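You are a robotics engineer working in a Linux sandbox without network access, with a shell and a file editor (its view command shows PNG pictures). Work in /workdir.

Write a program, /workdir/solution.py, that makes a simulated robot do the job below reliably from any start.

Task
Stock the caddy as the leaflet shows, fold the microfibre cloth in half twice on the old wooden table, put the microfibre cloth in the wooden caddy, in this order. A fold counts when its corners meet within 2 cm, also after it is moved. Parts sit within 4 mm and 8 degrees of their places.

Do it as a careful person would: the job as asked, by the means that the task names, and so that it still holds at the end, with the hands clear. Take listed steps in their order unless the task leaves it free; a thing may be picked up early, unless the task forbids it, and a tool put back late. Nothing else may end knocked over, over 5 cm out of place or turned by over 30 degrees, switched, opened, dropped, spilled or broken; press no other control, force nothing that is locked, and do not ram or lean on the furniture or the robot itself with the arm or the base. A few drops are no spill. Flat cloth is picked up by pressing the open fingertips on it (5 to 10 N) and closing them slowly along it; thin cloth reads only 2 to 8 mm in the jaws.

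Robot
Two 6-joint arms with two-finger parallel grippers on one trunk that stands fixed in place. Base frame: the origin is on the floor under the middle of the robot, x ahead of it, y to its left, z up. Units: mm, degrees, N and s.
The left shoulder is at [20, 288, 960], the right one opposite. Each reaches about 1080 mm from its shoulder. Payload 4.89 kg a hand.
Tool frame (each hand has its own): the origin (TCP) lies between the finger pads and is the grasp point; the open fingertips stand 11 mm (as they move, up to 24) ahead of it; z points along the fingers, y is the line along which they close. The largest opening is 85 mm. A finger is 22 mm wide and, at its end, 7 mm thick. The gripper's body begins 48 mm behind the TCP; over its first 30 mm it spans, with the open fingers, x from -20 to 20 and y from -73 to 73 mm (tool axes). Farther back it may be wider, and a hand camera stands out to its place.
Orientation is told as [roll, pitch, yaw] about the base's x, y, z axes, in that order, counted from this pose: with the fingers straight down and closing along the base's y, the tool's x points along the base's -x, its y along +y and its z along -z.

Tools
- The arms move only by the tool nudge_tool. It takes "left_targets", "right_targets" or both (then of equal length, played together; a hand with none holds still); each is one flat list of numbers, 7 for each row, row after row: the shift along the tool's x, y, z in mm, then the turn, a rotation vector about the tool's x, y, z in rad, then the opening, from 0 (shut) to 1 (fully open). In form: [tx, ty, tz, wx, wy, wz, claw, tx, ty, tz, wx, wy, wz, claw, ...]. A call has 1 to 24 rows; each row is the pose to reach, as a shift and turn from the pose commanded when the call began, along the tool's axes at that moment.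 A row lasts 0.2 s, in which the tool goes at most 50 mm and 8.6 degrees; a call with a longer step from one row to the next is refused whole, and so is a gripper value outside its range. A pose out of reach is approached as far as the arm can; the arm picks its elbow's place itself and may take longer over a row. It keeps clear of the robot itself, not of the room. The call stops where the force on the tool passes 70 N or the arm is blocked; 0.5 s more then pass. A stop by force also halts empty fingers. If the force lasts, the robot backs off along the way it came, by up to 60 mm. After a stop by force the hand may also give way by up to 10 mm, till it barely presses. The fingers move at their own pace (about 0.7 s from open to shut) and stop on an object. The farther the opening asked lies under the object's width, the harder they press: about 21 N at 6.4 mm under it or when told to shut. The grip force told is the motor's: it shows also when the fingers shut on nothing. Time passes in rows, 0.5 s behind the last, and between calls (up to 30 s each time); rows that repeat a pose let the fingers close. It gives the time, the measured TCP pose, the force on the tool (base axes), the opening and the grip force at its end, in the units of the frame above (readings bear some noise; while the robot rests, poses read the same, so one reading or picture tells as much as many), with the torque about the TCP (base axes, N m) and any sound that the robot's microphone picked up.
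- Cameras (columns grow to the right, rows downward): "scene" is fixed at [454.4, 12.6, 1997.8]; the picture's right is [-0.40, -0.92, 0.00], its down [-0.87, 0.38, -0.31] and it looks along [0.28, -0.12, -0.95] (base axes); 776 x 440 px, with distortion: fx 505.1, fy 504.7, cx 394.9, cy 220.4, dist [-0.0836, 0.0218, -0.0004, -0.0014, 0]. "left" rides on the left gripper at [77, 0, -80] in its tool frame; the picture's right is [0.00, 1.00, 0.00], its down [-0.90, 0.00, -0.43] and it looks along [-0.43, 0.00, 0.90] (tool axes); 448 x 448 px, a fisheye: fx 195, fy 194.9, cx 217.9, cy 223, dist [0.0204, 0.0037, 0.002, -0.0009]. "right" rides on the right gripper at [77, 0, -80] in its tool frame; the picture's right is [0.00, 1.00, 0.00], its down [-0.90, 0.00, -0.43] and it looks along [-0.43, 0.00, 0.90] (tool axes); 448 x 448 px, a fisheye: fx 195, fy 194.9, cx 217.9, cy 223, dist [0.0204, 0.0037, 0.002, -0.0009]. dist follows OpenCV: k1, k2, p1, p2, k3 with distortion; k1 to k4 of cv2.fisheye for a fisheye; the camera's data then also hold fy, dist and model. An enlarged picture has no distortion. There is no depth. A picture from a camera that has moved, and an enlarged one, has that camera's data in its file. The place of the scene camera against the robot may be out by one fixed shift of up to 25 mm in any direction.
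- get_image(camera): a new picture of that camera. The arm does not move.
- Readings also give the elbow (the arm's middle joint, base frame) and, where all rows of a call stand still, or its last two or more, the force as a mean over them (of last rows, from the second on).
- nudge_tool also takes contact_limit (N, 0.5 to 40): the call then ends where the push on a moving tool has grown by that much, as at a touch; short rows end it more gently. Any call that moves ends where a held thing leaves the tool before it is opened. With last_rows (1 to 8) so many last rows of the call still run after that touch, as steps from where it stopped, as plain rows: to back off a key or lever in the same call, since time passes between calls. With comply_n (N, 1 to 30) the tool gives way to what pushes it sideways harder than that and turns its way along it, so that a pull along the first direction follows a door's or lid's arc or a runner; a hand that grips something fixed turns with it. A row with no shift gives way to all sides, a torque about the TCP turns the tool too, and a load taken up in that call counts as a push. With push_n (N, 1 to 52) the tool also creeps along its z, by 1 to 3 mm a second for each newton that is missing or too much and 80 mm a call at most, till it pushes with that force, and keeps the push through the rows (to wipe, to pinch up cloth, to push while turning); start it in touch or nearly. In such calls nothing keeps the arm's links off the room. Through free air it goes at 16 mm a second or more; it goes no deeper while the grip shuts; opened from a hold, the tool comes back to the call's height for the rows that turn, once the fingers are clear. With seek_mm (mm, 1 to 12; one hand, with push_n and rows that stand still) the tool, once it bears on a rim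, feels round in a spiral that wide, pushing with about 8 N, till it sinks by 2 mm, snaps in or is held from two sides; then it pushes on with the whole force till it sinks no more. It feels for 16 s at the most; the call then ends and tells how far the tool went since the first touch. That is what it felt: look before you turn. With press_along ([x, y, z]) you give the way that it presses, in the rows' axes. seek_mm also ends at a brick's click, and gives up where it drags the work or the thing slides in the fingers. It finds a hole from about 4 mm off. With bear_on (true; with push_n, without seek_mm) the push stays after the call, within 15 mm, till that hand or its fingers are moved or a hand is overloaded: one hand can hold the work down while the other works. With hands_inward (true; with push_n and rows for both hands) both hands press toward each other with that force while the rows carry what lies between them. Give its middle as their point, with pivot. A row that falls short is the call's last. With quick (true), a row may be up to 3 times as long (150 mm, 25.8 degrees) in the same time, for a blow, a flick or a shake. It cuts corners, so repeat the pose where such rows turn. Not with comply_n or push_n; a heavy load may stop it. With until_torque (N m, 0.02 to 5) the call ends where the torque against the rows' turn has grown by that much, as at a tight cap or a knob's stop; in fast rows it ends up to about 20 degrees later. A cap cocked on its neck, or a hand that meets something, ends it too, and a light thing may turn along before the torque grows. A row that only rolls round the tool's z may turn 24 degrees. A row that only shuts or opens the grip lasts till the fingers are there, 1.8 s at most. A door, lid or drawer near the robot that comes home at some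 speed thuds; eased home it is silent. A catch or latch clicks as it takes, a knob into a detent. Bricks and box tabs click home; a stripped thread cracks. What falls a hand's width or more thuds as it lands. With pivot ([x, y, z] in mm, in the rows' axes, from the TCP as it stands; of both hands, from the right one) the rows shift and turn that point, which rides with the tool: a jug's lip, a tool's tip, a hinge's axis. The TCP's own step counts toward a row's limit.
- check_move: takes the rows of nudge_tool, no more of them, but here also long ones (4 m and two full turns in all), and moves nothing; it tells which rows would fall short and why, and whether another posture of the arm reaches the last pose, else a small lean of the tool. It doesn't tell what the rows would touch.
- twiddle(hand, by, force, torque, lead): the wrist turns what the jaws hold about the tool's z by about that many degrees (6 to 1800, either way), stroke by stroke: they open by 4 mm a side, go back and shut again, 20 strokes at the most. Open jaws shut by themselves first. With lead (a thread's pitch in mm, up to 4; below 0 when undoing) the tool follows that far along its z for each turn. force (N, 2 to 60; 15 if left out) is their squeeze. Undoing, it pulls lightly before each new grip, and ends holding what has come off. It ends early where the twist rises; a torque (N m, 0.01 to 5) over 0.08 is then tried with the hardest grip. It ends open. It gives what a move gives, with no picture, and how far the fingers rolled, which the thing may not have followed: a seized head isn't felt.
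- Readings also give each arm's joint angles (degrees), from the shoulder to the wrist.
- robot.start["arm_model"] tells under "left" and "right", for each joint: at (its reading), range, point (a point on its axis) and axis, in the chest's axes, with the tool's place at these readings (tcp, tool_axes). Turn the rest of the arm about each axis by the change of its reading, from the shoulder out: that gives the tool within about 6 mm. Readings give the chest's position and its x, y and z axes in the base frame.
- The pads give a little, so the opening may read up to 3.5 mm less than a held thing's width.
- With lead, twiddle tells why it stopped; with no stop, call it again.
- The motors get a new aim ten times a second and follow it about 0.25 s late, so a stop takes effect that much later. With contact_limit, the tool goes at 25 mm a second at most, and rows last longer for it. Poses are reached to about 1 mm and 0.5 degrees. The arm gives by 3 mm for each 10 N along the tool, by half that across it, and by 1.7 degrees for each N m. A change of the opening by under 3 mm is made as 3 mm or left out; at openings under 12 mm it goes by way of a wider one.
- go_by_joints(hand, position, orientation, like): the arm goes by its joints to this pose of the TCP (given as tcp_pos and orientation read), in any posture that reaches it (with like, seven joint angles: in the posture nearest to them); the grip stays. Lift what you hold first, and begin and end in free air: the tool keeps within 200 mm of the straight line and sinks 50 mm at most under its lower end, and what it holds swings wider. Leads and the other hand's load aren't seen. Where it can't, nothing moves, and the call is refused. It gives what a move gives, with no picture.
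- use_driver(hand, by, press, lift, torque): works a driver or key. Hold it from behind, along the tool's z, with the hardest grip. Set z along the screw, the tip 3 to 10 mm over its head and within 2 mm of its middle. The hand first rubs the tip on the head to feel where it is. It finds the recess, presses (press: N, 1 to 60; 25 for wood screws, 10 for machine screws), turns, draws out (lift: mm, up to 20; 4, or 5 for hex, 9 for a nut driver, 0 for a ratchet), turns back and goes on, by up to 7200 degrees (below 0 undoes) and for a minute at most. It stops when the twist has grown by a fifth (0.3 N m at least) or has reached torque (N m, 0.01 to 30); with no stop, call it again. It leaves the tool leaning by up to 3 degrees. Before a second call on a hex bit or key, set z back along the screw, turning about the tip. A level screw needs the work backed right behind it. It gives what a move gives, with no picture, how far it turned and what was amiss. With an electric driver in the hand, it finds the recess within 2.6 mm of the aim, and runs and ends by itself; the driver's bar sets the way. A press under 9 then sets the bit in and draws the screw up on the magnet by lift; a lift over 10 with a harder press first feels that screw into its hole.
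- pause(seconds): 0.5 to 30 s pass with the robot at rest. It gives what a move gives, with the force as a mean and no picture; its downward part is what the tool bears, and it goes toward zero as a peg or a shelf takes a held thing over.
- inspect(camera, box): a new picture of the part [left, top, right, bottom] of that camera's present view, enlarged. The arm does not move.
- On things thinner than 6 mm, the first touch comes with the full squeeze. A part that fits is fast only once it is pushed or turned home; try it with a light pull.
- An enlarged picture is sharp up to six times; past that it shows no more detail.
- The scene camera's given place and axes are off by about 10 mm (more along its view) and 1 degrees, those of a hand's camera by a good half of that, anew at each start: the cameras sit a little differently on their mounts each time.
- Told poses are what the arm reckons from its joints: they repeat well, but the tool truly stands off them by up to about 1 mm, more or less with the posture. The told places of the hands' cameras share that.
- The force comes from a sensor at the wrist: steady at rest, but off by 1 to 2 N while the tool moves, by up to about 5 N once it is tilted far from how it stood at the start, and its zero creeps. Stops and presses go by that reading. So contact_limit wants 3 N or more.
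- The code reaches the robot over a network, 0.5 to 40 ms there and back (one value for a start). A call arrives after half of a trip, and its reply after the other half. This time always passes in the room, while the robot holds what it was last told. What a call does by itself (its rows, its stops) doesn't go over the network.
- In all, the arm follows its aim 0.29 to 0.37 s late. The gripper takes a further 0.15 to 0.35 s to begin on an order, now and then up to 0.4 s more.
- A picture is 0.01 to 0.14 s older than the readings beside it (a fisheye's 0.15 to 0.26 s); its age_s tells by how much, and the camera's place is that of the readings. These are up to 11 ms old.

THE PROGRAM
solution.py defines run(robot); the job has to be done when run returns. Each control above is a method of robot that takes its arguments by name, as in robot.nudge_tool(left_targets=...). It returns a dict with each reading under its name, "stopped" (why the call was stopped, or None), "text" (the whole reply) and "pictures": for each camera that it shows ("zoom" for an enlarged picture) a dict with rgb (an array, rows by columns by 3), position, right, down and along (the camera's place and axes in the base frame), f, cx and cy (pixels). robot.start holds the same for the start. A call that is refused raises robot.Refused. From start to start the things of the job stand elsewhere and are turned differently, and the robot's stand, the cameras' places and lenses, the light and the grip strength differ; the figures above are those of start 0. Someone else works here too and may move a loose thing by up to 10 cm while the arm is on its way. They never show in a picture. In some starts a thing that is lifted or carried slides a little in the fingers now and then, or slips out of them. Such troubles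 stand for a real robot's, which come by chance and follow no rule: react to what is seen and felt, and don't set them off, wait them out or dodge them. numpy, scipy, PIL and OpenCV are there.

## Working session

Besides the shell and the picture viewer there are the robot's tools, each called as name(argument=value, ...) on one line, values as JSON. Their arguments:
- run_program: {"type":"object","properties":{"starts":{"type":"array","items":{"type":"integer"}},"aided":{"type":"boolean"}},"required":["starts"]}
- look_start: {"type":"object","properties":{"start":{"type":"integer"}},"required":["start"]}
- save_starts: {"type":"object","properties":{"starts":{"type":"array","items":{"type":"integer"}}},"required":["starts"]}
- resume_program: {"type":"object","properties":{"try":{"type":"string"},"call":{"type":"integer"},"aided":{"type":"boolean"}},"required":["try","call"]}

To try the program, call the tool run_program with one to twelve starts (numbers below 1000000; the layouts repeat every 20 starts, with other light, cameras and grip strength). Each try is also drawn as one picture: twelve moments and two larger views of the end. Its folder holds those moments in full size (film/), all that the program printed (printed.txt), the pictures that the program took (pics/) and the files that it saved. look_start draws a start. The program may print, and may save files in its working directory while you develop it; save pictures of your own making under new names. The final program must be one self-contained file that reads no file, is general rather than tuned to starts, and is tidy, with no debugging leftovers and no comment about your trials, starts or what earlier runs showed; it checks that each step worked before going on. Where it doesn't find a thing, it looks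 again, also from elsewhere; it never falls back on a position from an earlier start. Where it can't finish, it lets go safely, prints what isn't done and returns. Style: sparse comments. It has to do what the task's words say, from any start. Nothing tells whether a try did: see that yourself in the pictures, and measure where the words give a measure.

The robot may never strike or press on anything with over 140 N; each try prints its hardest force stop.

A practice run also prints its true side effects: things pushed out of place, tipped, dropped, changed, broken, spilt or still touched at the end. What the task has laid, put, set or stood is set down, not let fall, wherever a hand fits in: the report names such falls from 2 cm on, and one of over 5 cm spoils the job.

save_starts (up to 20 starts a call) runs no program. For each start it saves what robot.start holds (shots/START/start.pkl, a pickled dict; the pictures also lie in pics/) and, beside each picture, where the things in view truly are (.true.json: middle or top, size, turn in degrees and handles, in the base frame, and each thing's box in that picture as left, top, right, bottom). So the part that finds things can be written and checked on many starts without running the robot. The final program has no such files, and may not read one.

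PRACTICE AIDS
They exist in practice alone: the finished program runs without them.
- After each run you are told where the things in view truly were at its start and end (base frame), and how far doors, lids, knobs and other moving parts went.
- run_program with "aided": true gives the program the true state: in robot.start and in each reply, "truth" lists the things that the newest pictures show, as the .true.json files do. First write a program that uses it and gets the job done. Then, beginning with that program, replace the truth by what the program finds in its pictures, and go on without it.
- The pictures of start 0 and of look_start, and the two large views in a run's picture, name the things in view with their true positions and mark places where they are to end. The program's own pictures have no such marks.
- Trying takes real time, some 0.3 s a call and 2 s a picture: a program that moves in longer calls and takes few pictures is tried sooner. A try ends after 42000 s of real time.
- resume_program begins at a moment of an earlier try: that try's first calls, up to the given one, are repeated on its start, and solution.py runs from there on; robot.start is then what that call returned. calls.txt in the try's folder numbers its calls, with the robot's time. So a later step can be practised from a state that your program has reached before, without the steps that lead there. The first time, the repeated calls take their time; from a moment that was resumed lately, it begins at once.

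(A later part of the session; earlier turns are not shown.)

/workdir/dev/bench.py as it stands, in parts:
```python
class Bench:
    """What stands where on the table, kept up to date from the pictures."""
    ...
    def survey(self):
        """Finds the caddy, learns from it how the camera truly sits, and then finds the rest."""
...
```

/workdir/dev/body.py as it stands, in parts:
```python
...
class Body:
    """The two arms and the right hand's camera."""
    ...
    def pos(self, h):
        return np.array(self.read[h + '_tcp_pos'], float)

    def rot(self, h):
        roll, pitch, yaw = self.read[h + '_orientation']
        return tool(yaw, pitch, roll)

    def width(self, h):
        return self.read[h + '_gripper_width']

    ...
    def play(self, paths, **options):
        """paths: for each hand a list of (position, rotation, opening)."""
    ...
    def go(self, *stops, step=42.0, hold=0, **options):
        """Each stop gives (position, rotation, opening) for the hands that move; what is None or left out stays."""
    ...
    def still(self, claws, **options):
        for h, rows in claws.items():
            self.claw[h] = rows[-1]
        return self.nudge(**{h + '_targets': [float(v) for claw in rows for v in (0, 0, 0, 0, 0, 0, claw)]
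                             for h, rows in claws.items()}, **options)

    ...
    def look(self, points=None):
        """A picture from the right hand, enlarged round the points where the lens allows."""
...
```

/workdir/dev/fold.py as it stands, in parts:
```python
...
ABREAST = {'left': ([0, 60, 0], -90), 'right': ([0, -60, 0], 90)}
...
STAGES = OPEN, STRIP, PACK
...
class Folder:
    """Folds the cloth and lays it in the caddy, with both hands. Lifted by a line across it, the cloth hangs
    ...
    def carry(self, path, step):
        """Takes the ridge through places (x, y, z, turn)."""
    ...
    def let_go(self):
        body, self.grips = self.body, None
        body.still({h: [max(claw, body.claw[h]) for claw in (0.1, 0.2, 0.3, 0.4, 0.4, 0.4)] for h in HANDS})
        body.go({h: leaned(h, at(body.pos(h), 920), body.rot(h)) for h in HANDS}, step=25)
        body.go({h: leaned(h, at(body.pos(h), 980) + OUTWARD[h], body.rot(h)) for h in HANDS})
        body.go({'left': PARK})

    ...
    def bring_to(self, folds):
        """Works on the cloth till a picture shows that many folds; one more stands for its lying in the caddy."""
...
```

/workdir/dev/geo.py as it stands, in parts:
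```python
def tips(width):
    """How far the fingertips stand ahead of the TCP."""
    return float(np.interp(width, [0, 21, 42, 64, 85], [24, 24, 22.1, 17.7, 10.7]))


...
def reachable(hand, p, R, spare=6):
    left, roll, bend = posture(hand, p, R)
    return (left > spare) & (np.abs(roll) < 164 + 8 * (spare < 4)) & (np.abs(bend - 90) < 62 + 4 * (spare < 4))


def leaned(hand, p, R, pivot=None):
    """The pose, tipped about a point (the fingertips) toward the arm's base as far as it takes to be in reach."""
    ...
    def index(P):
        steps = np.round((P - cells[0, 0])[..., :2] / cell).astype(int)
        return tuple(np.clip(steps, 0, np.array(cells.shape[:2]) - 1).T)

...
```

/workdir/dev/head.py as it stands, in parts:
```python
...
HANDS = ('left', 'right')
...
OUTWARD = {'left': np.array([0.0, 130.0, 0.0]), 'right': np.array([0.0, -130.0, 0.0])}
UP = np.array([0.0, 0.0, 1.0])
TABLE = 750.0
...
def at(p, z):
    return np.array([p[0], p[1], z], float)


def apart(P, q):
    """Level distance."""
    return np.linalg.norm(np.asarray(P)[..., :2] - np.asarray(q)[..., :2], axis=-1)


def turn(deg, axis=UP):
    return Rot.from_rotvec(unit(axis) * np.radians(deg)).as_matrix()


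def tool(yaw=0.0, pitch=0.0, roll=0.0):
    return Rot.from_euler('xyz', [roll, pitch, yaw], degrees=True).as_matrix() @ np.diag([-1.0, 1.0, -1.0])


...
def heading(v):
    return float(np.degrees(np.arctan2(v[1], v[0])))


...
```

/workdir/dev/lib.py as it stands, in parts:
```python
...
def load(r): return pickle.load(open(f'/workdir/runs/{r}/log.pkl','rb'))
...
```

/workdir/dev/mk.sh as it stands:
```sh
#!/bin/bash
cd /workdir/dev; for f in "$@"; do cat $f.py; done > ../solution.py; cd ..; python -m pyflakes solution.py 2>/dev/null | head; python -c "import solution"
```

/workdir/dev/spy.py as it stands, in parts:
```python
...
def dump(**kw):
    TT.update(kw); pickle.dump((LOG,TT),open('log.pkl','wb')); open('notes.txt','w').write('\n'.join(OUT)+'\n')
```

View /workdir/pics/m.png

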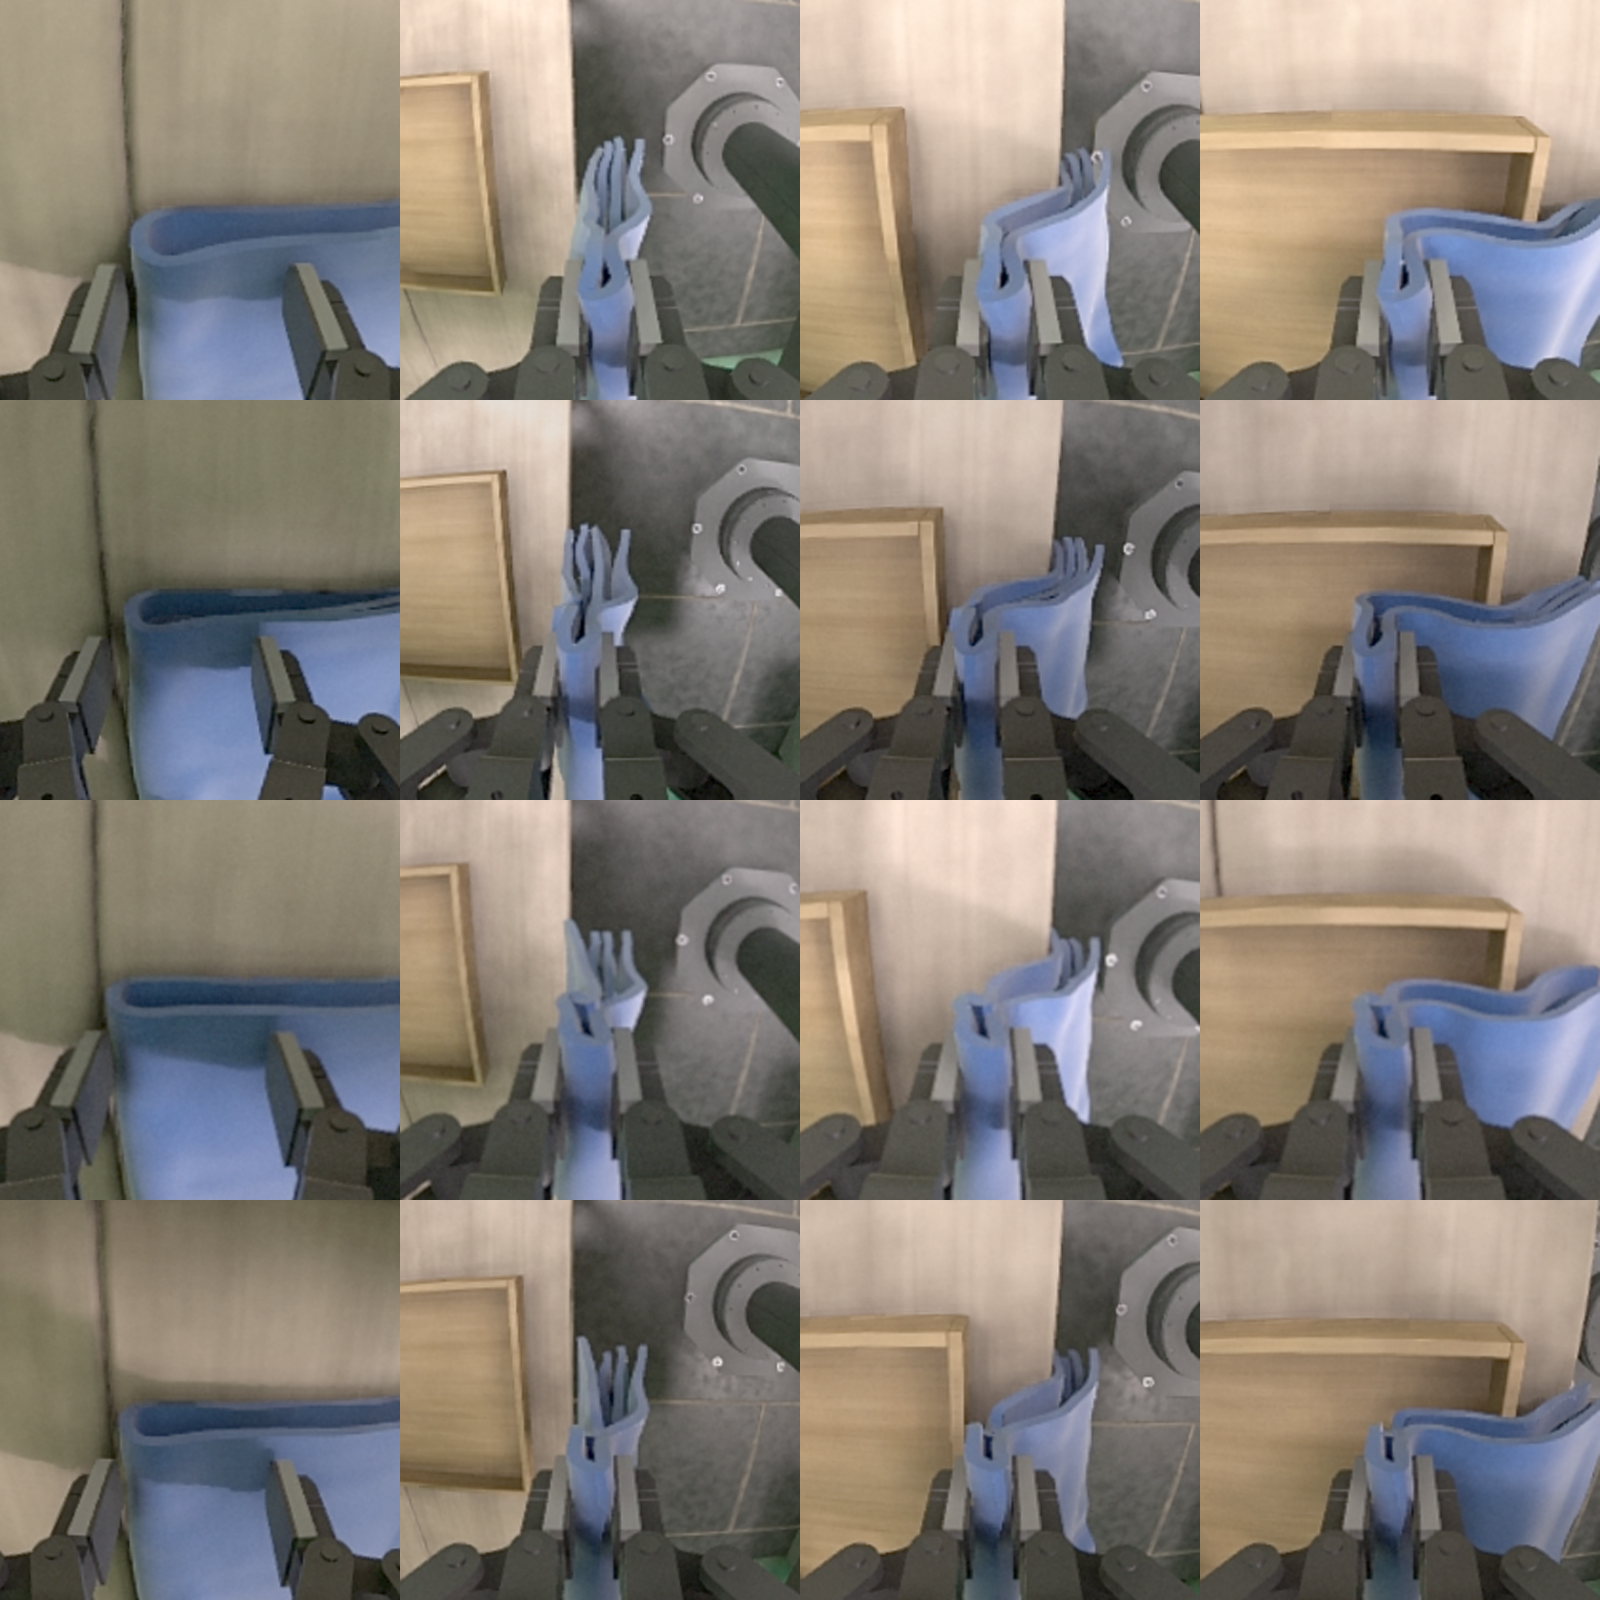

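```bash
cd /workdir && cat > dev/e15.py <<'EOF'
LAY=[(730,-178),(698,-45),(631,-246),(668,-184),(690,-135),(678,-143),(722,-184),(748,-131),(687,-43),(632,-157),(647,-142),(634,-137),(648,-145),(654,-130),(731,-183),(641,-94),(661,-150),(696,-102),(766,-142),(762,-96)]
# opening, gap, tilt, anchor
VAR=dict(A=(.6,3,12,0),B=(.6,3,12,-1),C=(.6,3,22,0),D=(.6,3,22,-1),E=(.5,3,30,-.5),F=(.75,3,14,0))
def own(body):
    for cam in ('right','left','scene'):
        t=[t for t in body.robot.r.get_image(camera=cam)['truth'] if 'cloth' in t['name']]
        if t: return np.array(t[0]['own_corners'])[[2,3,0,1]]
def rel(c): return ' '.join('%d,%d'%tuple(q[:2]) for q in (c-c[3])[:3])
def side(body,tag,box=(150,175,300,325)):
    TAG[0]=tag; body.robot.inspect(camera='right',box=[float(v) for v in box]); TAG[0]=''
_find=Folder.find
def find(s):
    cloth,stage=_find(s); i=STAGES.index(stage)
    TAG[0]=f'whole{i}'; s.body.look(cloth.outline)
    if not getattr(s,'quiet',0):
        for k,c in enumerate(cloth.corners): TAG[0]=f'corner{i}{k}'; s.body.look(c[None])
    TAG[0]=''
    return cloth,stage
Folder.find=find
_pinch=Folder.pinch
def pinch(s,opening):
    side(s.body,'before'); _pinch(s,opening); side(s.body,'after')
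Folder.pinch=pinch
def poses_of(cloth,v):
    op,gap,tilt,anchor=v; w=85*op
    _,nr,fr,fl=cloth.corners; yaw=heading(fl-fr)-90
    S=turn(yaw)@turn(tilt,[0,1,0]); d=S[:,0]
    far=at((fl+fr)/2+turn(yaw)@[gap,0,0],max(TABLE+8,TABLE+25-w*np.sin(np.radians(tilt))))
    p=far-d*w/2+tips(w)*S[:,2]
    return p,yaw,d,{h:(p+S@o,S@tool(t)) for h,(o,t) in ABREAST.items()}
def spine(f,cloth,v,name):
    body=f.body; op,gap,tilt,anchor=v; w=85*op
    p,yaw,d,poses=poses_of(cloth,v)
    for h in ('right','left'):
        q,R=poses[h]; body.go({h:(*leaned(h,at(q,960)+OUTWARD[h],R),op)})
    body.go({h:leaned(h,at(q,880),R) for h,(q,R) in poses.items()},{h:(q+30*UP,R) for h,(q,R) in poses.items()})
    body.go(poses,hold=1,contact_limit=15); f.grips=ABREAST
    side(body,'pre '+name)
    claws=[op]*3+list(np.linspace(op,0,12))+[0]*5
    st=body.play({h:[(body.pos(h)-anchor*d*(w-max(85*c,13))/2,body.rot(h),c) for c in claws] for h in HANDS},push_n=7)
    for _ in range(3):
        if st: st=body.still({h:list(np.arange(min(map(body.width,HANDS))/85,0,-op/11))+[0]*5 for h in HANDS},push_n=7)
    side(body,'post '+name)
    return p,yaw
def run(robot):
    robot=Spy(robot); bench=Bench(Body(robot)); body=bench.body
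    try:
        bench.survey(); f=Folder(bench); f.bring_to(2); f.quiet=1
        k=int(np.argmin([apart(l,bench.caddy.top) for l in LAY]))
        cloth=f.seen[0]; c0=own(body); order='BCDEF'; i=k
        for j in range(5):
            name='A'
            for _ in range(5*(j>0)):
                i+=1+k%4; name=order[i%5]
                if all(reachable(h,q+40*UP,R,5) for h,(q,R) in poses_of(cloth,VAR[name])[3].items()): break
                name='A'
            p,yaw=spine(f,cloth,VAR[name],name); w=[round(body.width(h)) for h in HANDS]; z=[round(body.pos(h)[2]) for h in HANDS]; c1=own(body)
            x,y=bench.edge,p[1]
            f.carry([(p[0]-60,y,945,yaw),(x-24,y,945,0)],20); c2=own(body); side(body,'hang '+name)
            f.carry([(x-24,y,850,0),(x+31,y,805,0),(x+71,y,797,0),(x+178,y,792,0)],16); f.near-=[60,0,0]
            f.let_go(); cloth,_=f.find(); c3=own(body)
            say('TRIAL',name,j,k,w,z,'drawn',(c1-c0)[:,0].astype(int),'hang',(c2[3,2]-c2[:3,2]).astype(int),'|',rel(c0),'>',rel(c3),'D',(c3-c3[3]-c0+c0[3])[0,:2].astype(int)); c0=c3
    except Exception: say(traceback.format_exc()); print(traceback.format_exc()[-200:])
    dump(fix=body.fix,pose=bench.caddy.pose)
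EOF
grep -n "c\[\[2\|own_corners" dev/e13.py; dev/mk.sh head geo see items scene body bench stock fold spy e15; python - <<'EOF'
import pickle
L,T=pickle.load(open('/workdir/runs/023_start209/log.pkl','rb'))
print([ (e['tag'],e['pic']['rgb'].shape,round(e['pic']['f'])) for e in L[-16:]])
print([t for t in L[-1]['truth'] if 'cloth' in t['name']])
EOF
```

```text
7:        if t: return np.array(t[0]['own_corners'])[[2,3,0,1]]
[('held 0.7379335264605229', (448, 448, 3), 396), ('caddy 0.815104665754289', (448, 448, 3), 195), ('held 0.6657720704164399', (448, 448, 3), 404), ('caddy 0.9392480947826539', (448, 448, 3), 195), ('caddy 0.6690201010129536', (448, 448, 3), 195), ('caddy 0.657830419469099', (448, 448, 3), 195), ('in place 86', (448, 448, 3), 195), ('caddy 0.6916545937005477', (448, 448, 3), 195), ('in place 83', (448, 448, 3), 195), ('caddy 0.6264623778175306', (448, 448, 3), 195), ('in place 44', (448, 448, 3), 195), ('caddy 0.8539184205625496', (448, 448, 3), 195), ('caddy 0.9662122964275882', (448, 448, 3), 195), ('caddy 0.9637641229703602', (448, 448, 3), 195), ('caddy 0.9340826710274733', (448, 448, 3), 195), ('caddy 0.8894476438805251', (448, 448, 3), 195)]
[{'name': 'microfibre cloth', 'centre': [578.0, -151.0, 768.0], 'corners': [[656.0, -235.0, 772.0], [653.0, -75.0, 773.0], [498.0, -71.0, 761.0], [492.0, -228.0, 768.0]], 'top_z': 789.0, 'own_corners': [[492.0, -228.0, 768.0], [502.0, -231.0, 776.0], [504.0, -231.0, 759.0], [501.0, -227.0, 764.0]], 'lies_open': 0.26}]
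```

run_program(starts=[300,301,302,303,304,305,306,307,308,309,310,311], aided=true)

```text
start 300: the program ran to its end; ended at 316 s after 168 calls; force stops 0; side effects: none; picture: runs/027_start300/film.png
truly, at the start (base frame, mm): wooden caddy middle [730.0, -178.0, 765.0], turned -90.0 degrees; orange screw jar middle [574.0, -337.0, 780.0], turned 13.0 degrees; green grease tub middle [591.0, -418.0, 776.0], turned -176.0 degrees; blue cleaner can middle [662.0, -322.0, 806.0], turned -71.0 degrees; yellow oil bottle middle [955.0, -360.0, 801.0], turned -166.0 degrees; small black torch middle [817.0, -436.0, 809.0], turned 41.0 degrees; red round brush middle [727.0, -393.0, 803.0], turned -77.0 degrees; microfibre cloth middle [700.0, 125.0, 753.0], its own corners [[553.0, 310.0, 754.0], [519.0, -11.0, 753.0], [839.0, -53.0, 754.0], [874.0, 269.0, 753.0]], 100% lying open; old wooden table top [890.0, 150.0, 750.0], turned -90.0 degrees; wooden caddy top [676.0, -178.0, 756.0], turned -90.0 degrees
truly, at the end (base frame, mm): wooden caddy middle [730.0, -178.0, 765.0], turned -90.0 degrees; orange screw jar middle [574.0, -337.0, 780.0], turned 13.0 degrees; green grease tub middle [591.0, -418.0, 776.0], turned -176.0 degrees; blue cleaner can middle [662.0, -322.0, 806.0], turned -71.0 degrees; yellow oil bottle middle [955.0, -360.0, 801.0], turned -166.0 degrees; small black torch middle [817.0, -436.0, 809.0], turned 41.0 degrees; red round brush middle [727.0, -393.0, 803.0], turned -77.0 degrees; microfibre cloth middle [638.0, 260.0, 775.0], its own corners [[626.0, 213.0, 763.0], [635.0, 207.0, 763.0], [628.0, 207.0, 753.0], [630.0, 209.0, 758.0]], 19% lying open; old wooden table top [890.0, 150.0, 750.0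], turned -90.0 degrees; wooden caddy top [676.0, -178.0, 756.0], turned -90.0 degrees; vice jaw middle [490.0, 630.0, 820.0], slid to 0.0 (shut 0.0, open 80.0); vice screw bar middle [415.0, 630.0, 796.0], turned to 0.0 degrees (shut 0.0, open 200.0); tumbler middle [800.0, 500.0, 796.0], turned -90.0 degrees
truly, parts that move: vice jaw slides from 0 (shut) to 80 (open) mm: 0 at the start, 0 to 0 on the way, 0 at the end; vice screw bar turns from 0 (shut) to 200 (open) degrees: 0 at the start, 0 to 0 on the way, 0 at the end
 i=STAGES.index(stage)
                ~~~~~^^^
  File "solution.py", line 1379, in find
    raise Failed('the cloth does not lie as it should')
<run_path>.Failed: the cloth does not lie as it should

start 301: the program ran to its end; ended at 339 s after 193 calls; force stops 0; side effects: none; picture: runs/027_start301/film.png
truly, at the start (base frame, mm): wooden caddy middle [698.0, -45.0, 765.0], turned -90.0 degrees; orange screw jar middle [534.0, -260.0, 780.0], turned -48.0 degrees; green grease tub middle [734.0, -195.0, 776.0], turned 138.0 degrees; blue cleaner can middle [920.0, -193.0, 806.0], turned 117.0 degrees; yellow oil bottle middle [842.0, -247.0, 801.0], turned -49.0 degrees; small black torch middle [916.0, -115.0, 809.0], turned 91.0 degrees; red round brush middle [605.0, -225.0, 803.0], turned -70.0 degrees; microfibre cloth middle [760.0, 253.0, 753.0], its own corners [[575.0, 400.0, 754.0], [613.0, 79.0, 753.0], [934.0, 111.0, 754.0], [896.0, 432.0, 753.0]], 100% lying open; old wooden table top [890.0, 300.0, 750.0], turned -90.0 degrees; wooden caddy top [643.0, -45.0, 756.0], turned -90.0 degrees
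truly, at the end (base frame, mm): wooden caddy middle [698.0, -45.0, 765.0], turned -90.0 degrees; orange screw jar middle [534.0, -260.0, 780.0], turned -48.0 degrees; green grease tub middle [734.0, -195.0, 776.0], turned 138.0 degrees; blue cleaner can middle [920.0, -193.0, 806.0], turned 117.0 degrees; yellow oil bottle middle [842.0, -247.0, 801.0], turned -49.0 degrees; small black torch middle [916.0, -115.0, 809.0], turned 91.0 degrees; red round brush middle [605.0, -225.0, 803.0], turned -70.0 degrees; microfibre cloth middle [626.0, 239.0, 762.0], its own corners [[541.0, 170.0, 764.0], [554.0, 163.0, 770.0], [544.0, 154.0, 753.0], [546.0, 162.0, 759.0]], 28% lying open; old wooden table top [890.0, 300.0, 750.0], turned -90.0 degrees; wooden caddy top [643.0, -45.0, 756.0], turned -90.0 degrees; vice jaw middle [490.0, 780.0, 820.0], slid to 0.0 (shut 0.0, open 80.0); vice screw bar middle [415.0, 780.0, 796.0], turned to 0.0 degrees (shut 0.0, open 200.0)
truly, parts that move: vice jaw slides from 0 (shut) to 80 (open) mm: 0 at the start, 0 to 0 on the way, 0 at the end; vice screw bar turns from 0 (shut) to 200 (open) degrees: 0 at the start, 0 to 0 on the way, 0 at the end

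start 302: the program ran to its end; ended at 341 s after 191 calls; force stops 0; side effects: none; picture: runs/027_start302/film.png
truly, at the start (base frame, mm): wooden caddy middle [631.0, -246.0, 765.0], turned -91.0 degrees; orange screw jar middle [488.0, -463.0, 780.0], turned 3.0 degrees; green grease tub middle [612.0, -403.0, 776.0], turned -89.0 degrees; blue cleaner can middle [855.0, -442.0, 806.0], turned 109.0 degrees; yellow oil bottle middle [487.0, -387.0, 801.0], turned 18.0 degrees; small black torch middle [702.0, -410.0, 809.0], turned 39.0 degrees; red round brush middle [553.0, -384.0, 803.0], turned -89.0 degrees; microfibre cloth middle [661.0, 97.0, 753.0], its own corners [[479.0, 249.0, 754.0], [510.0, -73.0, 753.0], [832.0, -49.0, 754.0], [801.0, 273.0, 753.0]], 100% lying open; old wooden table top [840.0, 100.0, 750.0], turned -90.0 degrees; wooden caddy top [576.0, -245.0, 756.0], turned -91.0 degrees
truly, at the end (base frame, mm): wooden caddy middle [631.0, -246.0, 765.0], turned -91.0 degrees; orange screw jar middle [488.0, -463.0, 780.0], turned 3.0 degrees; green grease tub middle [612.0, -403.0, 776.0], turned -89.0 degrees; blue cleaner can middle [855.0, -442.0, 806.0], turned 109.0 degrees; yellow oil bottle middle [487.0, -387.0, 801.0], turned 18.0 degrees; small black torch middle [702.0, -410.0, 809.0], turned 39.0 degrees; red round brush middle [553.0, -384.0, 803.0], turned -89.0 degrees; microfibre cloth middle [588.0, 201.0, 763.0], its own corners [[511.0, 123.0, 763.0], [531.0, 107.0, 768.0], [486.0, 138.0, 753.0], [512.0, 127.0, 758.0]], 28% lying open; old wooden table top [840.0, 100.0, 750.0], turned -90.0 degrees; wooden caddy top [576.0, -245.0, 756.0], turned -91.0 degrees; vice jaw middle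 [440.0, 580.0, 820.0], slid to 0.0 (shut 0.0, open 80.0); vice screw bar middle [365.0, 580.0, 796.0], turned to 0.0 degrees (shut 0.0, open 200.0); tumbler middle [750.0, 450.0, 796.0], turned -90.0 degrees
truly, parts that move: vice jaw slides from 0 (shut) to 80 (open) mm: 0 at the start, 0 to 0 on the way, 0 at the end; vice screw bar turns from 0 (shut) to 200 (open) degrees: 0 at the start, 0 to 0 on the way, 0 at the end

start 303: the program ran to its end; ended at 337 s after 191 calls; force stops 0; side effects: none; picture: runs/027_start303/film.png
truly, at the start (base frame, mm): wooden caddy middle [668.0, -184.0, 765.0], turned -92.0 degrees; orange screw jar middle [842.0, -378.0, 780.0], turned -126.0 degrees; green grease tub middle [531.0, -407.0, 776.0], turned -71.0 degrees; blue cleaner can middle [654.0, -363.0, 806.0], turned -85.0 degrees; yellow oil bottle middle [725.0, -339.0, 801.0], turned 103.0 degrees; small black torch middle [462.0, -405.0, 809.0], turned -10.0 degrees; red round brush middle [686.0, -415.0, 803.0], turned -128.0 degrees; microfibre cloth middle [697.0, 112.0, 753.0], its own corners [[503.0, 248.0, 754.0], [561.0, -70.0, 753.0], [879.0, -19.0, 754.0], [822.0, 299.0, 753.0]], 100% lying open; old wooden table top [840.0, 150.0, 750.0], turned -90.0 degrees; wooden caddy top [614.0, -182.0, 756.0], turned -92.0 degrees
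truly, at the end (base frame, mm): wooden caddy middle [668.0, -184.0, 765.0], turned -92.0 degrees; orange screw jar middle [842.0, -378.0, 780.0], turned -126.0 degrees; green grease tub middle [531.0, -407.0, 776.0], turned -71.0 degrees; blue cleaner can middle [654.0, -363.0, 806.0], turned -85.0 degrees; yellow oil bottle middle [725.0, -339.0, 801.0], turned 103.0 degrees; small black torch middle [462.0, -405.0, 809.0], turned -10.0 degrees; red round brush middle [686.0, -415.0, 803.0], turned -128.0 degrees; microfibre cloth middle [585.0, 191.0, 762.0], its own corners [[497.0, 119.0, 763.0], [510.0, 116.0, 771.0], [508.0, 108.0, 753.0], [508.0, 114.0, 759.0]], 27% lying open; old wooden table top [840.0, 150.0, 750.0], turned -90.0 degrees; wooden caddy top [614.0, -182.0, 756.0], turned -92.0 degrees; vice jaw middle [440.0, 630.0, 820.0], slid to 0.0 (shut 0.0, open 80.0); vice screw bar middle [365.0, 630.0, 796.0], turned to 0.0 degrees (shut 0.0, open 200.0); tumbler middle [750.0, 500.0, 796.0], turned -90.0 degrees
truly, parts that move: vice jaw slides from 0 (shut) to 80 (open) mm: 0 at the start, 0 to 0 on the way, 0 at the end; vice screw bar turns from 0 (shut) to 200 (open) degrees: 0 at the start, 0 to 0 on the way, 0 at the end

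start 304: the program ran to its end; ended at 362 s after 191 calls; force stops 0; side effects: none; picture: runs/027_start304/film.png
truly, at the start (base frame, mm): wooden caddy middle [690.0, -135.0, 765.0], turned -87.0 degrees; orange screw jar middle [495.0, -327.0, 780.0], turned 145.0 degrees; green grease tub middle [587.0, -296.0, 776.0], turned -70.0 degrees; blue cleaner can middle [974.0, -211.0, 806.0], turned -67.0 degrees; yellow oil bottle middle [783.0, -374.0, 801.0], turned -39.0 degrees; small black torch middle [867.0, -293.0, 809.0], turned 1.0 degrees; red round brush middle [705.0, -288.0, 803.0], turned -92.0 degrees; microfibre cloth middle [668.0, 205.0, 753.0], its own corners [[465.0, 327.0, 754.0], [546.0, 14.0, 753.0], [860.0, 87.0, 754.0], [779.0, 401.0, 753.0]], 100% lying open; old wooden table top [840.0, 200.0, 750.0], turned -90.0 degrees; wooden caddy top [636.0, -138.0, 756.0], turned -87.0 degrees; leaflet middle [1027.0, 82.0, 883.0], turned -96.0 degrees; tumbler middle [750.0, 550.0, 796.0], turned -90.0 degrees
truly, at the end (base frame, mm): wooden caddy middle [690.0, -135.0, 765.0], turned -87.0 degrees; orange screw jar middle [495.0, -327.0, 780.0], turned 145.0 degrees; green grease tub middle [587.0, -296.0, 776.0], turned -70.0 degrees; blue cleaner can middle [974.0, -211.0, 806.0], turned -67.0 degrees; yellow oil bottle middle [783.0, -374.0, 801.0], turned -39.0 degrees; small black torch middle [867.0, -293.0, 809.0], turned 1.0 degrees; red round brush middle [705.0, -288.0, 803.0], turned -92.0 degrees; microfibre cloth middle [559.0, 193.0, 762.0], its own corners [[483.0, 121.0, 764.0], [497.0, 117.0, 770.0], [464.0, 111.0, 753.0], [490.0, 106.0, 759.0]], 28% lying open; old wooden table top [840.0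, 200.0, 750.0], turned -90.0 degrees; wooden caddy top [636.0, -138.0, 756.0], turned -87.0 degrees; vice jaw middle [440.0, 680.0, 820.0], slid to 0.0 (shut 0.0, open 80.0); vice screw bar middle [365.0, 680.0, 796.0], turned to 0.0 degrees (shut 0.0, open 200.0); tumbler middle [750.0, 550.0, 796.0], turned -90.0 degrees
truly, parts that move: vice jaw slides from 0 (shut) to 80 (open) mm: 0 at the start, 0 to 0 on the way, 0 at the end; vice screw bar turns from 0 (shut) to 200 (open) degrees: 0 at the start, 0 to 0 on the way, 0 at the end

start 305: the program ran to its end; ended at 350 s after 195 calls; force stops 0; side effects: none; picture: runs/027_start305/film.png
truly, at the start (base frame, mm): wooden caddy middle [678.0, -143.0, 765.0], turned -90.0 degrees; orange screw jar middle [522.0, -328.0, 780.0], turned 2.0 degrees; green grease tub middle [644.0, -310.0, 776.0], turned -93.0 degrees; blue cleaner can middle [912.0, -334.0, 806.0], turned 153.0 degrees; yellow oil bottle middle [834.0, -379.0, 801.0], turned -28.0 degrees; small black torch middle [756.0, -325.0, 809.0], turned -168.0 degrees; red round brush middle [729.0, -376.0, 803.0], turned -82.0 degrees; microfibre cloth middle [680.0, 223.0, 753.0], its own corners [[509.0, 386.0, 754.0], [518.0, 63.0, 753.0], [841.0, 66.0, 754.0], [832.0, 389.0, 753.0]], 100% lying open; old wooden table top [840.0, 200.0, 750.0], turned -90.0 degrees; wooden caddy top [624.0, -143.0, 756.0], turned -90.0 degrees
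truly, at the end (base frame, mm): wooden caddy middle [678.0, -143.0, 765.0], turned -90.0 degrees; orange screw jar middle [522.0, -328.0, 780.0], turned 2.0 degrees; green grease tub middle [644.0, -310.0, 776.0], turned -93.0 degrees; blue cleaner can middle [912.0, -334.0, 806.0], turned 153.0 degrees; yellow oil bottle middle [834.0, -379.0, 801.0], turned -28.0 degrees; small black torch middle [756.0, -325.0, 809.0], turned -168.0 degrees; red round brush middle [729.0, -376.0, 803.0], turned -82.0 degrees; microfibre cloth middle [576.0, 250.0, 763.0], its own corners [[505.0, 170.0, 761.0], [522.0, 159.0, 770.0], [467.0, 192.0, 753.0], [507.0, 168.0, 756.0]], 28% lying open; old wooden table top [840.0, 200.0, 750.0], turned -90.0 degrees; wooden caddy top [624.0, -143.0, 756.0], turned -90.0 degrees; vice jaw middle [440.0, 680.0, 820.0], slid to 0.0 (shut 0.0, open 80.0); vice screw bar middle [365.0, 680.0, 796.0], turned to 0.0 degrees (shut 0.0, open 200.0); tumbler middle [750.0, 550.0, 796.0], turned -90.0 degrees
truly, parts that move: vice jaw slides from 0 (shut) to 80 (open) mm: 0 at the start, 0 to 0 on the way, 0 at the end; vice screw bar turns from 0 (shut) to 200 (open) degrees: 0 at the start, 0 to 0 on the way, 0 at the end

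start 306: the program ran to its end; ended at 224 s after 119 calls; force stops 0; side effects: none; picture: runs/027_start306/film.png
truly, at the start (base frame, mm): wooden caddy middle [722.0, -184.0, 765.0], turned -87.0 degrees; orange screw jar middle [534.0, -348.0, 780.0], turned 60.0 degrees; green grease tub middle [743.0, -342.0, 776.0], turned -72.0 degrees; blue cleaner can middle [561.0, -428.0, 806.0], turned -101.0 degrees; yellow oil bottle middle [938.0, -328.0, 801.0], turned 58.0 degrees; small black torch middle [796.0, -415.0, 809.0], turned -5.0 degrees; red round brush middle [677.0, -394.0, 803.0], turned -95.0 degrees; microfibre cloth middle [721.0, 116.0, 753.0], its own corners [[570.0, 298.0, 754.0], [543.0, -24.0, 753.0], [863.0, -59.0, 754.0], [892.0, 264.0, 753.0]], 100% lying open; old wooden table top [890.0, 150.0, 750.0], turned -90.0 degrees; wooden caddy top [668.0, -186.0, 756.0], turned -87.0 degrees
truly, at the end (base frame, mm): wooden caddy middle [722.0, -184.0, 765.0], turned -87.0 degrees; orange screw jar middle [534.0, -348.0, 780.0], turned 60.0 degrees; green grease tub middle [743.0, -342.0, 776.0], turned -72.0 degrees; blue cleaner can middle [561.0, -428.0, 806.0], turned -101.0 degrees; yellow oil bottle middle [938.0, -328.0, 801.0], turned 58.0 degrees; small black torch middle [796.0, -415.0, 809.0], turned -5.0 degrees; red round brush middle [677.0, -394.0, 803.0], turned -95.0 degrees; microfibre cloth middle [661.0, 254.0, 778.0], its own corners [[597.0, 217.0, 761.0], [606.0, 208.0, 770.0], [611.0, 205.0, 753.0], [610.0, 214.0, 758.0]], 18% lying open; old wooden table top [890.0, 150.0, 750.0], turned -90.0 degrees; wooden caddy top [668.0, -186.0, 756.0], turned -87.0 degrees; vice jaw middle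 [490.0, 630.0, 820.0], slid to 0.0 (shut 0.0, open 80.0); vice screw bar middle [415.0, 630.0, 796.0], turned to 0.0 degrees (shut 0.0, open 200.0); tumbler middle [800.0, 500.0, 796.0], turned -90.0 degrees
truly, parts that move: vice jaw slides from 0 (shut) to 80 (open) mm: 0 at the start, 0 to 0 on the way, 0 at the end; vice screw bar turns from 0 (shut) to 200 (open) degrees: 0 at the start, 0 to 0 on the way, 0 at the end
 i=STAGES.index(stage)
                ~~~~~^^^
  File "solution.py", line 1379, in find
    raise Failed('the cloth does not lie as it should')
<run_path>.Failed: the cloth does not lie as it should

start 307: the program ran to its end; ended at 343 s after 191 calls; force stops 0; side effects: none; picture: runs/027_start307/film.png
truly, at the start (base frame, mm): wooden caddy middle [748.0, -131.0, 765.0], turned -89.0 degrees; orange screw jar middle [688.0, -296.0, 780.0], turned 10.0 degrees; green grease tub middle [828.0, -351.0, 776.0], turned 2.0 degrees; blue cleaner can middle [762.0, -304.0, 806.0], turned -98.0 degrees; yellow oil bottle middle [910.0, -367.0, 801.0], turned -10.0 degrees; small black torch middle [855.0, -276.0, 809.0], turned -133.0 degrees; red round brush middle [769.0, -367.0, 803.0], turned -93.0 degrees; microfibre cloth middle [753.0, 187.0, 753.0], its own corners [[569.0, 336.0, 754.0], [604.0, 15.0, 753.0], [926.0, 43.0, 754.0], [891.0, 365.0, 753.0]], 100% lying open; old wooden table top [940.0, 200.0, 750.0], turned -90.0 degrees; wooden caddy top [694.0, -132.0, 756.0], turned -89.0 degrees
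truly, at the end (base frame, mm): wooden caddy middle [748.0, -131.0, 765.0], turned -89.0 degrees; orange screw jar middle [688.0, -296.0, 780.0], turned 10.0 degrees; green grease tub middle [828.0, -351.0, 776.0], turned 2.0 degrees; blue cleaner can middle [762.0, -304.0, 806.0], turned -98.0 degrees; yellow oil bottle middle [910.0, -367.0, 801.0], turned -10.0 degrees; small black torch middle [855.0, -276.0, 809.0], turned -133.0 degrees; red round brush middle [769.0, -367.0, 803.0], turned -93.0 degrees; microfibre cloth middle [676.0, 193.0, 762.0], its own corners [[588.0, 119.0, 761.0], [609.0, 109.0, 771.0], [582.0, 127.0, 753.0], [603.0, 114.0, 758.0]], 27% lying open; old wooden table top [940.0, 200.0, 750.0], turned -90.0 degrees; wooden caddy top [694.0, -132.0, 756.0], turned -89.0 degrees; vice jaw middle [540.0, 680.0, 820.0], slid to 0.0 (shut 0.0, open 80.0); vice screw bar middle [465.0, 680.0, 796.0], turned to 0.0 degrees (shut 0.0, open 200.0)
truly, parts that move: vice jaw slides from 0 (shut) to 80 (open) mm: 0 at the start, 0 to 0 on the way, 0 at the end; vice screw bar turns from 0 (shut) to 200 (open) degrees: 0 at the start, 0 to 0 on the way, 0 at the end

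start 308: the program ran to its end; ended at 347 s after 191 calls; force stops 0; side effects: none; picture: runs/027_start308/film.png
truly, at the start (base frame, mm): wooden caddy middle [687.0, -43.0, 765.0], turned -90.0 degrees; orange screw jar middle [584.0, -208.0, 780.0], turned 5.0 degrees; green grease tub middle [775.0, -261.0, 776.0], turned -66.0 degrees; blue cleaner can middle [899.0, -132.0, 806.0], turned -12.0 degrees; yellow oil bottle middle [995.0, -226.0, 801.0], turned -85.0 degrees; small black torch middle [900.0, -206.0, 809.0], turned -12.0 degrees; red round brush middle [700.0, -234.0, 803.0], turned -113.0 degrees; microfibre cloth middle [721.0, 296.0, 753.0], its own corners [[572.0, 480.0, 754.0], [540.0, 158.0, 753.0], [860.0, 119.0, 754.0], [893.0, 441.0, 753.0]], 100% lying open; old wooden table top [890.0, 300.0, 750.0], turned -90.0 degrees; wooden caddy top [633.0, -42.0, 756.0], turned -90.0 degrees
truly, at the end (base frame, mm): wooden caddy middle [687.0, -43.0, 765.0], turned -90.0 degrees; orange screw jar middle [584.0, -208.0, 780.0], turned 5.0 degrees; green grease tub middle [775.0, -261.0, 776.0], turned -66.0 degrees; blue cleaner can middle [899.0, -132.0, 806.0], turned -12.0 degrees; yellow oil bottle middle [995.0, -226.0, 801.0], turned -85.0 degrees; small black torch middle [900.0, -206.0, 809.0], turned -12.0 degrees; red round brush middle [700.0, -234.0, 803.0], turned -113.0 degrees; microfibre cloth middle [613.0, 265.0, 762.0], its own corners [[533.0, 190.0, 756.0], [551.0, 180.0, 766.0], [498.0, 230.0, 753.0], [518.0, 208.0, 757.0]], 29% lying open; old wooden table top [890.0, 300.0, 750.0], turned -90.0 degrees; wooden caddy top [633.0, -42.0, 756.0], turned -90.0 degrees; vice jaw middle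 [490.0, 780.0, 820.0], slid to 0.0 (shut 0.0, open 80.0); vice screw bar middle [415.0, 780.0, 796.0], turned to 0.0 degrees (shut 0.0, open 200.0)
truly, parts that move: vice jaw slides from 0 (shut) to 80 (open) mm: 0 at the start, 0 to 0 on the way, 0 at the end; vice screw bar turns from 0 (shut) to 200 (open) degrees: 0 at the start, 0 to 0 on the way, 0 at the end

start 309: the program ran to its end; ended at 257 s after 141 calls; force stops 0; side effects: none; picture: runs/027_start309/film.png
truly, at the start (base frame, mm): wooden caddy middle [632.0, -157.0, 765.0], turned -90.0 degrees; orange screw jar middle [569.0, -312.0, 780.0], turned -98.0 degrees; green grease tub middle [712.0, -386.0, 776.0], turned 70.0 degrees; blue cleaner can middle [868.0, -179.0, 806.0], turned 130.0 degrees; yellow oil bottle middle [847.0, -265.0, 801.0], turned -93.0 degrees; small black torch middle [488.0, -312.0, 809.0], turned 94.0 degrees; red round brush middle [657.0, -316.0, 803.0], turned -118.0 degrees; microfibre cloth middle [659.0, 183.0, 753.0], its own corners [[518.0, 373.0, 754.0], [473.0, 52.0, 753.0], [792.0, 1.0, 754.0], [837.0, 322.0, 753.0]], 100% lying open; old wooden table top [840.0, 200.0, 750.0], turned -90.0 degrees; wooden caddy top [578.0, -157.0, 756.0], turned -90.0 degrees
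truly, at the end (base frame, mm): wooden caddy middle [632.0, -157.0, 765.0], turned -90.0 degrees; orange screw jar middle [569.0, -312.0, 780.0], turned -98.0 degrees; green grease tub middle [712.0, -386.0, 776.0], turned 70.0 degrees; blue cleaner can middle [868.0, -179.0, 806.0], turned 130.0 degrees; yellow oil bottle middle [847.0, -265.0, 801.0], turned -93.0 degrees; small black torch middle [488.0, -312.0, 809.0], turned 94.0 degrees; red round brush middle [657.0, -316.0, 803.0], turned -118.0 degrees; microfibre cloth middle [563.0, 181.0, 766.0], its own corners [[495.0, 106.0, 758.0], [507.0, 107.0, 765.0], [547.0, 108.0, 753.0], [506.0, 80.0, 753.0]], 25% lying open; old wooden table top [840.0, 200.0, 750.0], turned -90.0 degrees; wooden caddy top [578.0, -157.0, 756.0], turned -90.0 degrees; vice jaw middle [440.0, 680.0, 820.0], slid to 0.0 (shut 0.0, open 80.0); vice screw bar middle [365.0, 680.0, 796.0], turned to 0.0 degrees (shut 0.0, open 200.0); tumbler middle [750.0, 550.0, 796.0], turned -90.0 degrees
truly, parts that move: vice jaw slides from 0 (shut) to 80 (open) mm: 0 at the start, 0 to 0 on the way, 0 at the end; vice screw bar turns from 0 (shut) to 200 (open) degrees: 0 at the start, 0 to 0 on the way, 0 at the end
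 i=STAGES.index(stage)
                ~~~~~^^^
  File "solution.py", line 1379, in find
    raise Failed('the cloth does not lie as it should')
<run_path>.Failed: the cloth does not lie as it should

start 310: the program ran to its end; ended at 347 s after 193 calls; force stops 0; side effects: none; picture: runs/027_start310/film.png
truly, at the start (base frame, mm): wooden caddy middle [647.0, -142.0, 765.0], turned -94.0 degrees; orange screw jar middle [500.0, -357.0, 780.0], turned 4.0 degrees; green grease tub middle [593.0, -309.0, 776.0], turned -87.0 degrees; blue cleaner can middle [942.0, -284.0, 806.0], turned -117.0 degrees; yellow oil bottle middle [750.0, -327.0, 801.0], turned -107.0 degrees; small black torch middle [821.0, -343.0, 809.0], turned 50.0 degrees; red round brush middle [695.0, -335.0, 803.0], turned -109.0 degrees; microfibre cloth middle [701.0, 159.0, 753.0], its own corners [[510.0, 300.0, 754.0], [561.0, -20.0, 753.0], [880.0, 24.0, 754.0], [831.0, 343.0, 753.0]], 100% lying open; old wooden table top [840.0, 200.0, 750.0], turned -90.0 degrees; wooden caddy top [593.0, -138.0, 756.0], turned -94.0 degrees
truly, at the end (base frame, mm): wooden caddy middle [647.0, -142.0, 765.0], turned -94.0 degrees; orange screw jar middle [500.0, -357.0, 780.0], turned 4.0 degrees; green grease tub middle [593.0, -309.0, 776.0], turned -87.0 degrees; blue cleaner can middle [942.0, -284.0, 806.0], turned -117.0 degrees; yellow oil bottle middle [750.0, -327.0, 801.0], turned -107.0 degrees; small black torch middle [821.0, -343.0, 809.0], turned 50.0 degrees; red round brush middle [695.0, -335.0, 803.0], turned -109.0 degrees; microfibre cloth middle [576.0, 233.0, 763.0], its own corners [[502.0, 152.0, 762.0], [518.0, 145.0, 770.0],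 [473.0, 173.0, 753.0], [507.0, 150.0, 756.0]], 28% lying open; old wooden table top [840.0, 200.0, 750.0], turned -90.0 degrees; wooden caddy top [593.0, -138.0, 756.0], turned -94.0 degrees; vice jaw middle [440.0, 680.0, 820.0], slid to 0.0 (shut 0.0, open 80.0); vice screw bar middle [365.0, 680.0, 796.0], turned to 0.0 degrees (shut 0.0, open 200.0); tumbler middle [750.0, 550.0, 796.0], turned -90.0 degrees
truly, parts that move: vice jaw slides from 0 (shut) to 80 (open) mm: 0 at the start, 0 to 0 on the way, 0 at the end; vice screw bar turns from 0 (shut) to 200 (open) degrees: 0 at the start, 0 to 0 on the way, 0 at the end

start 311: the program ran to its end; ended at 345 s after 191 calls; force stops 0; side effects: none; picture: runs/027_start311/film.png
truly, at the start (base frame, mm): wooden caddy middle [634.0, -137.0, 765.0], turned -91.0 degrees; orange screw jar middle [497.0, -357.0, 780.0], turned -84.0 degrees; green grease tub middle [939.0, -339.0, 776.0], turned 121.0 degrees; blue cleaner can middle [583.0, -302.0, 806.0], turned 85.0 degrees; yellow oil bottle middle [909.0, -257.0, 801.0], turned 168.0 degrees; small black torch middle [702.0, -299.0, 809.0], turned 6.0 degrees; red round brush middle [758.0, -348.0, 803.0], turned -66.0 degrees; microfibre cloth middle [666.0, 176.0, 753.0], its own corners [[497.0, 342.0, 754.0], [502.0, 18.0, 753.0], [825.0, 17.0, 754.0], [820.0, 340.0, 753.0]], 100% lying open; old wooden table top [840.0, 200.0, 750.0], turned -90.0 degrees; wooden caddy top [580.0, -135.0, 756.0], turned -91.0 degrees; leaflet middle [1034.0, 55.0, 883.0], turned -77.0 degrees; tumbler middle [750.0, 550.0, 796.0], turned -90.0 degrees
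truly, at the end (base frame, mm): wooden caddy middle [634.0, -137.0, 765.0], turned -91.0 degrees; orange screw jar middle [497.0, -357.0, 780.0], turned -84.0 degrees; green grease tub middle [939.0, -339.0, 776.0], turned 121.0 degrees; blue cleaner can middle [583.0, -302.0, 806.0], turned 85.0 degrees; yellow oil bottle middle [909.0, -257.0, 801.0], turned 168.0 degrees; small black torch middle [702.0, -299.0, 809.0], turned 6.0 degrees; red round brush middle [758.0, -348.0, 803.0], turned -66.0 degrees; microfibre cloth middle [576.0, 195.0, 762.0], its own corners [[495.0, 119.0, 761.0], [519.0, 102.0, 768.0], [467.0, 143.0, 753.0], [507.0, 117.0, 757.0]], 29% lying open; old wooden table top [840.0, 200.0, 750.0], turned -90.0 degrees; wooden caddy top [580.0, -135.0, 756.0], turned -91.0 degrees; vice jaw middle [440.0, 680.0, 820.0], slid to 0.0 (shut 0.0, open 80.0); vice screw bar middle [365.0, 680.0, 796.0], turned to 0.0 degrees (shut 0.0, open 200.0); tumbler middle [750.0, 550.0, 796.0], turned -90.0 degrees
truly, parts that move: vice jaw slides from 0 (shut) to 80 (open) mm: 0 at the start, 0 to 0 on the way, 0 at the end; vice screw bar turns from 0 (shut) to 200 (open) degrees: 0 at the start, 0 to 0 on the way, 0 at the end
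```

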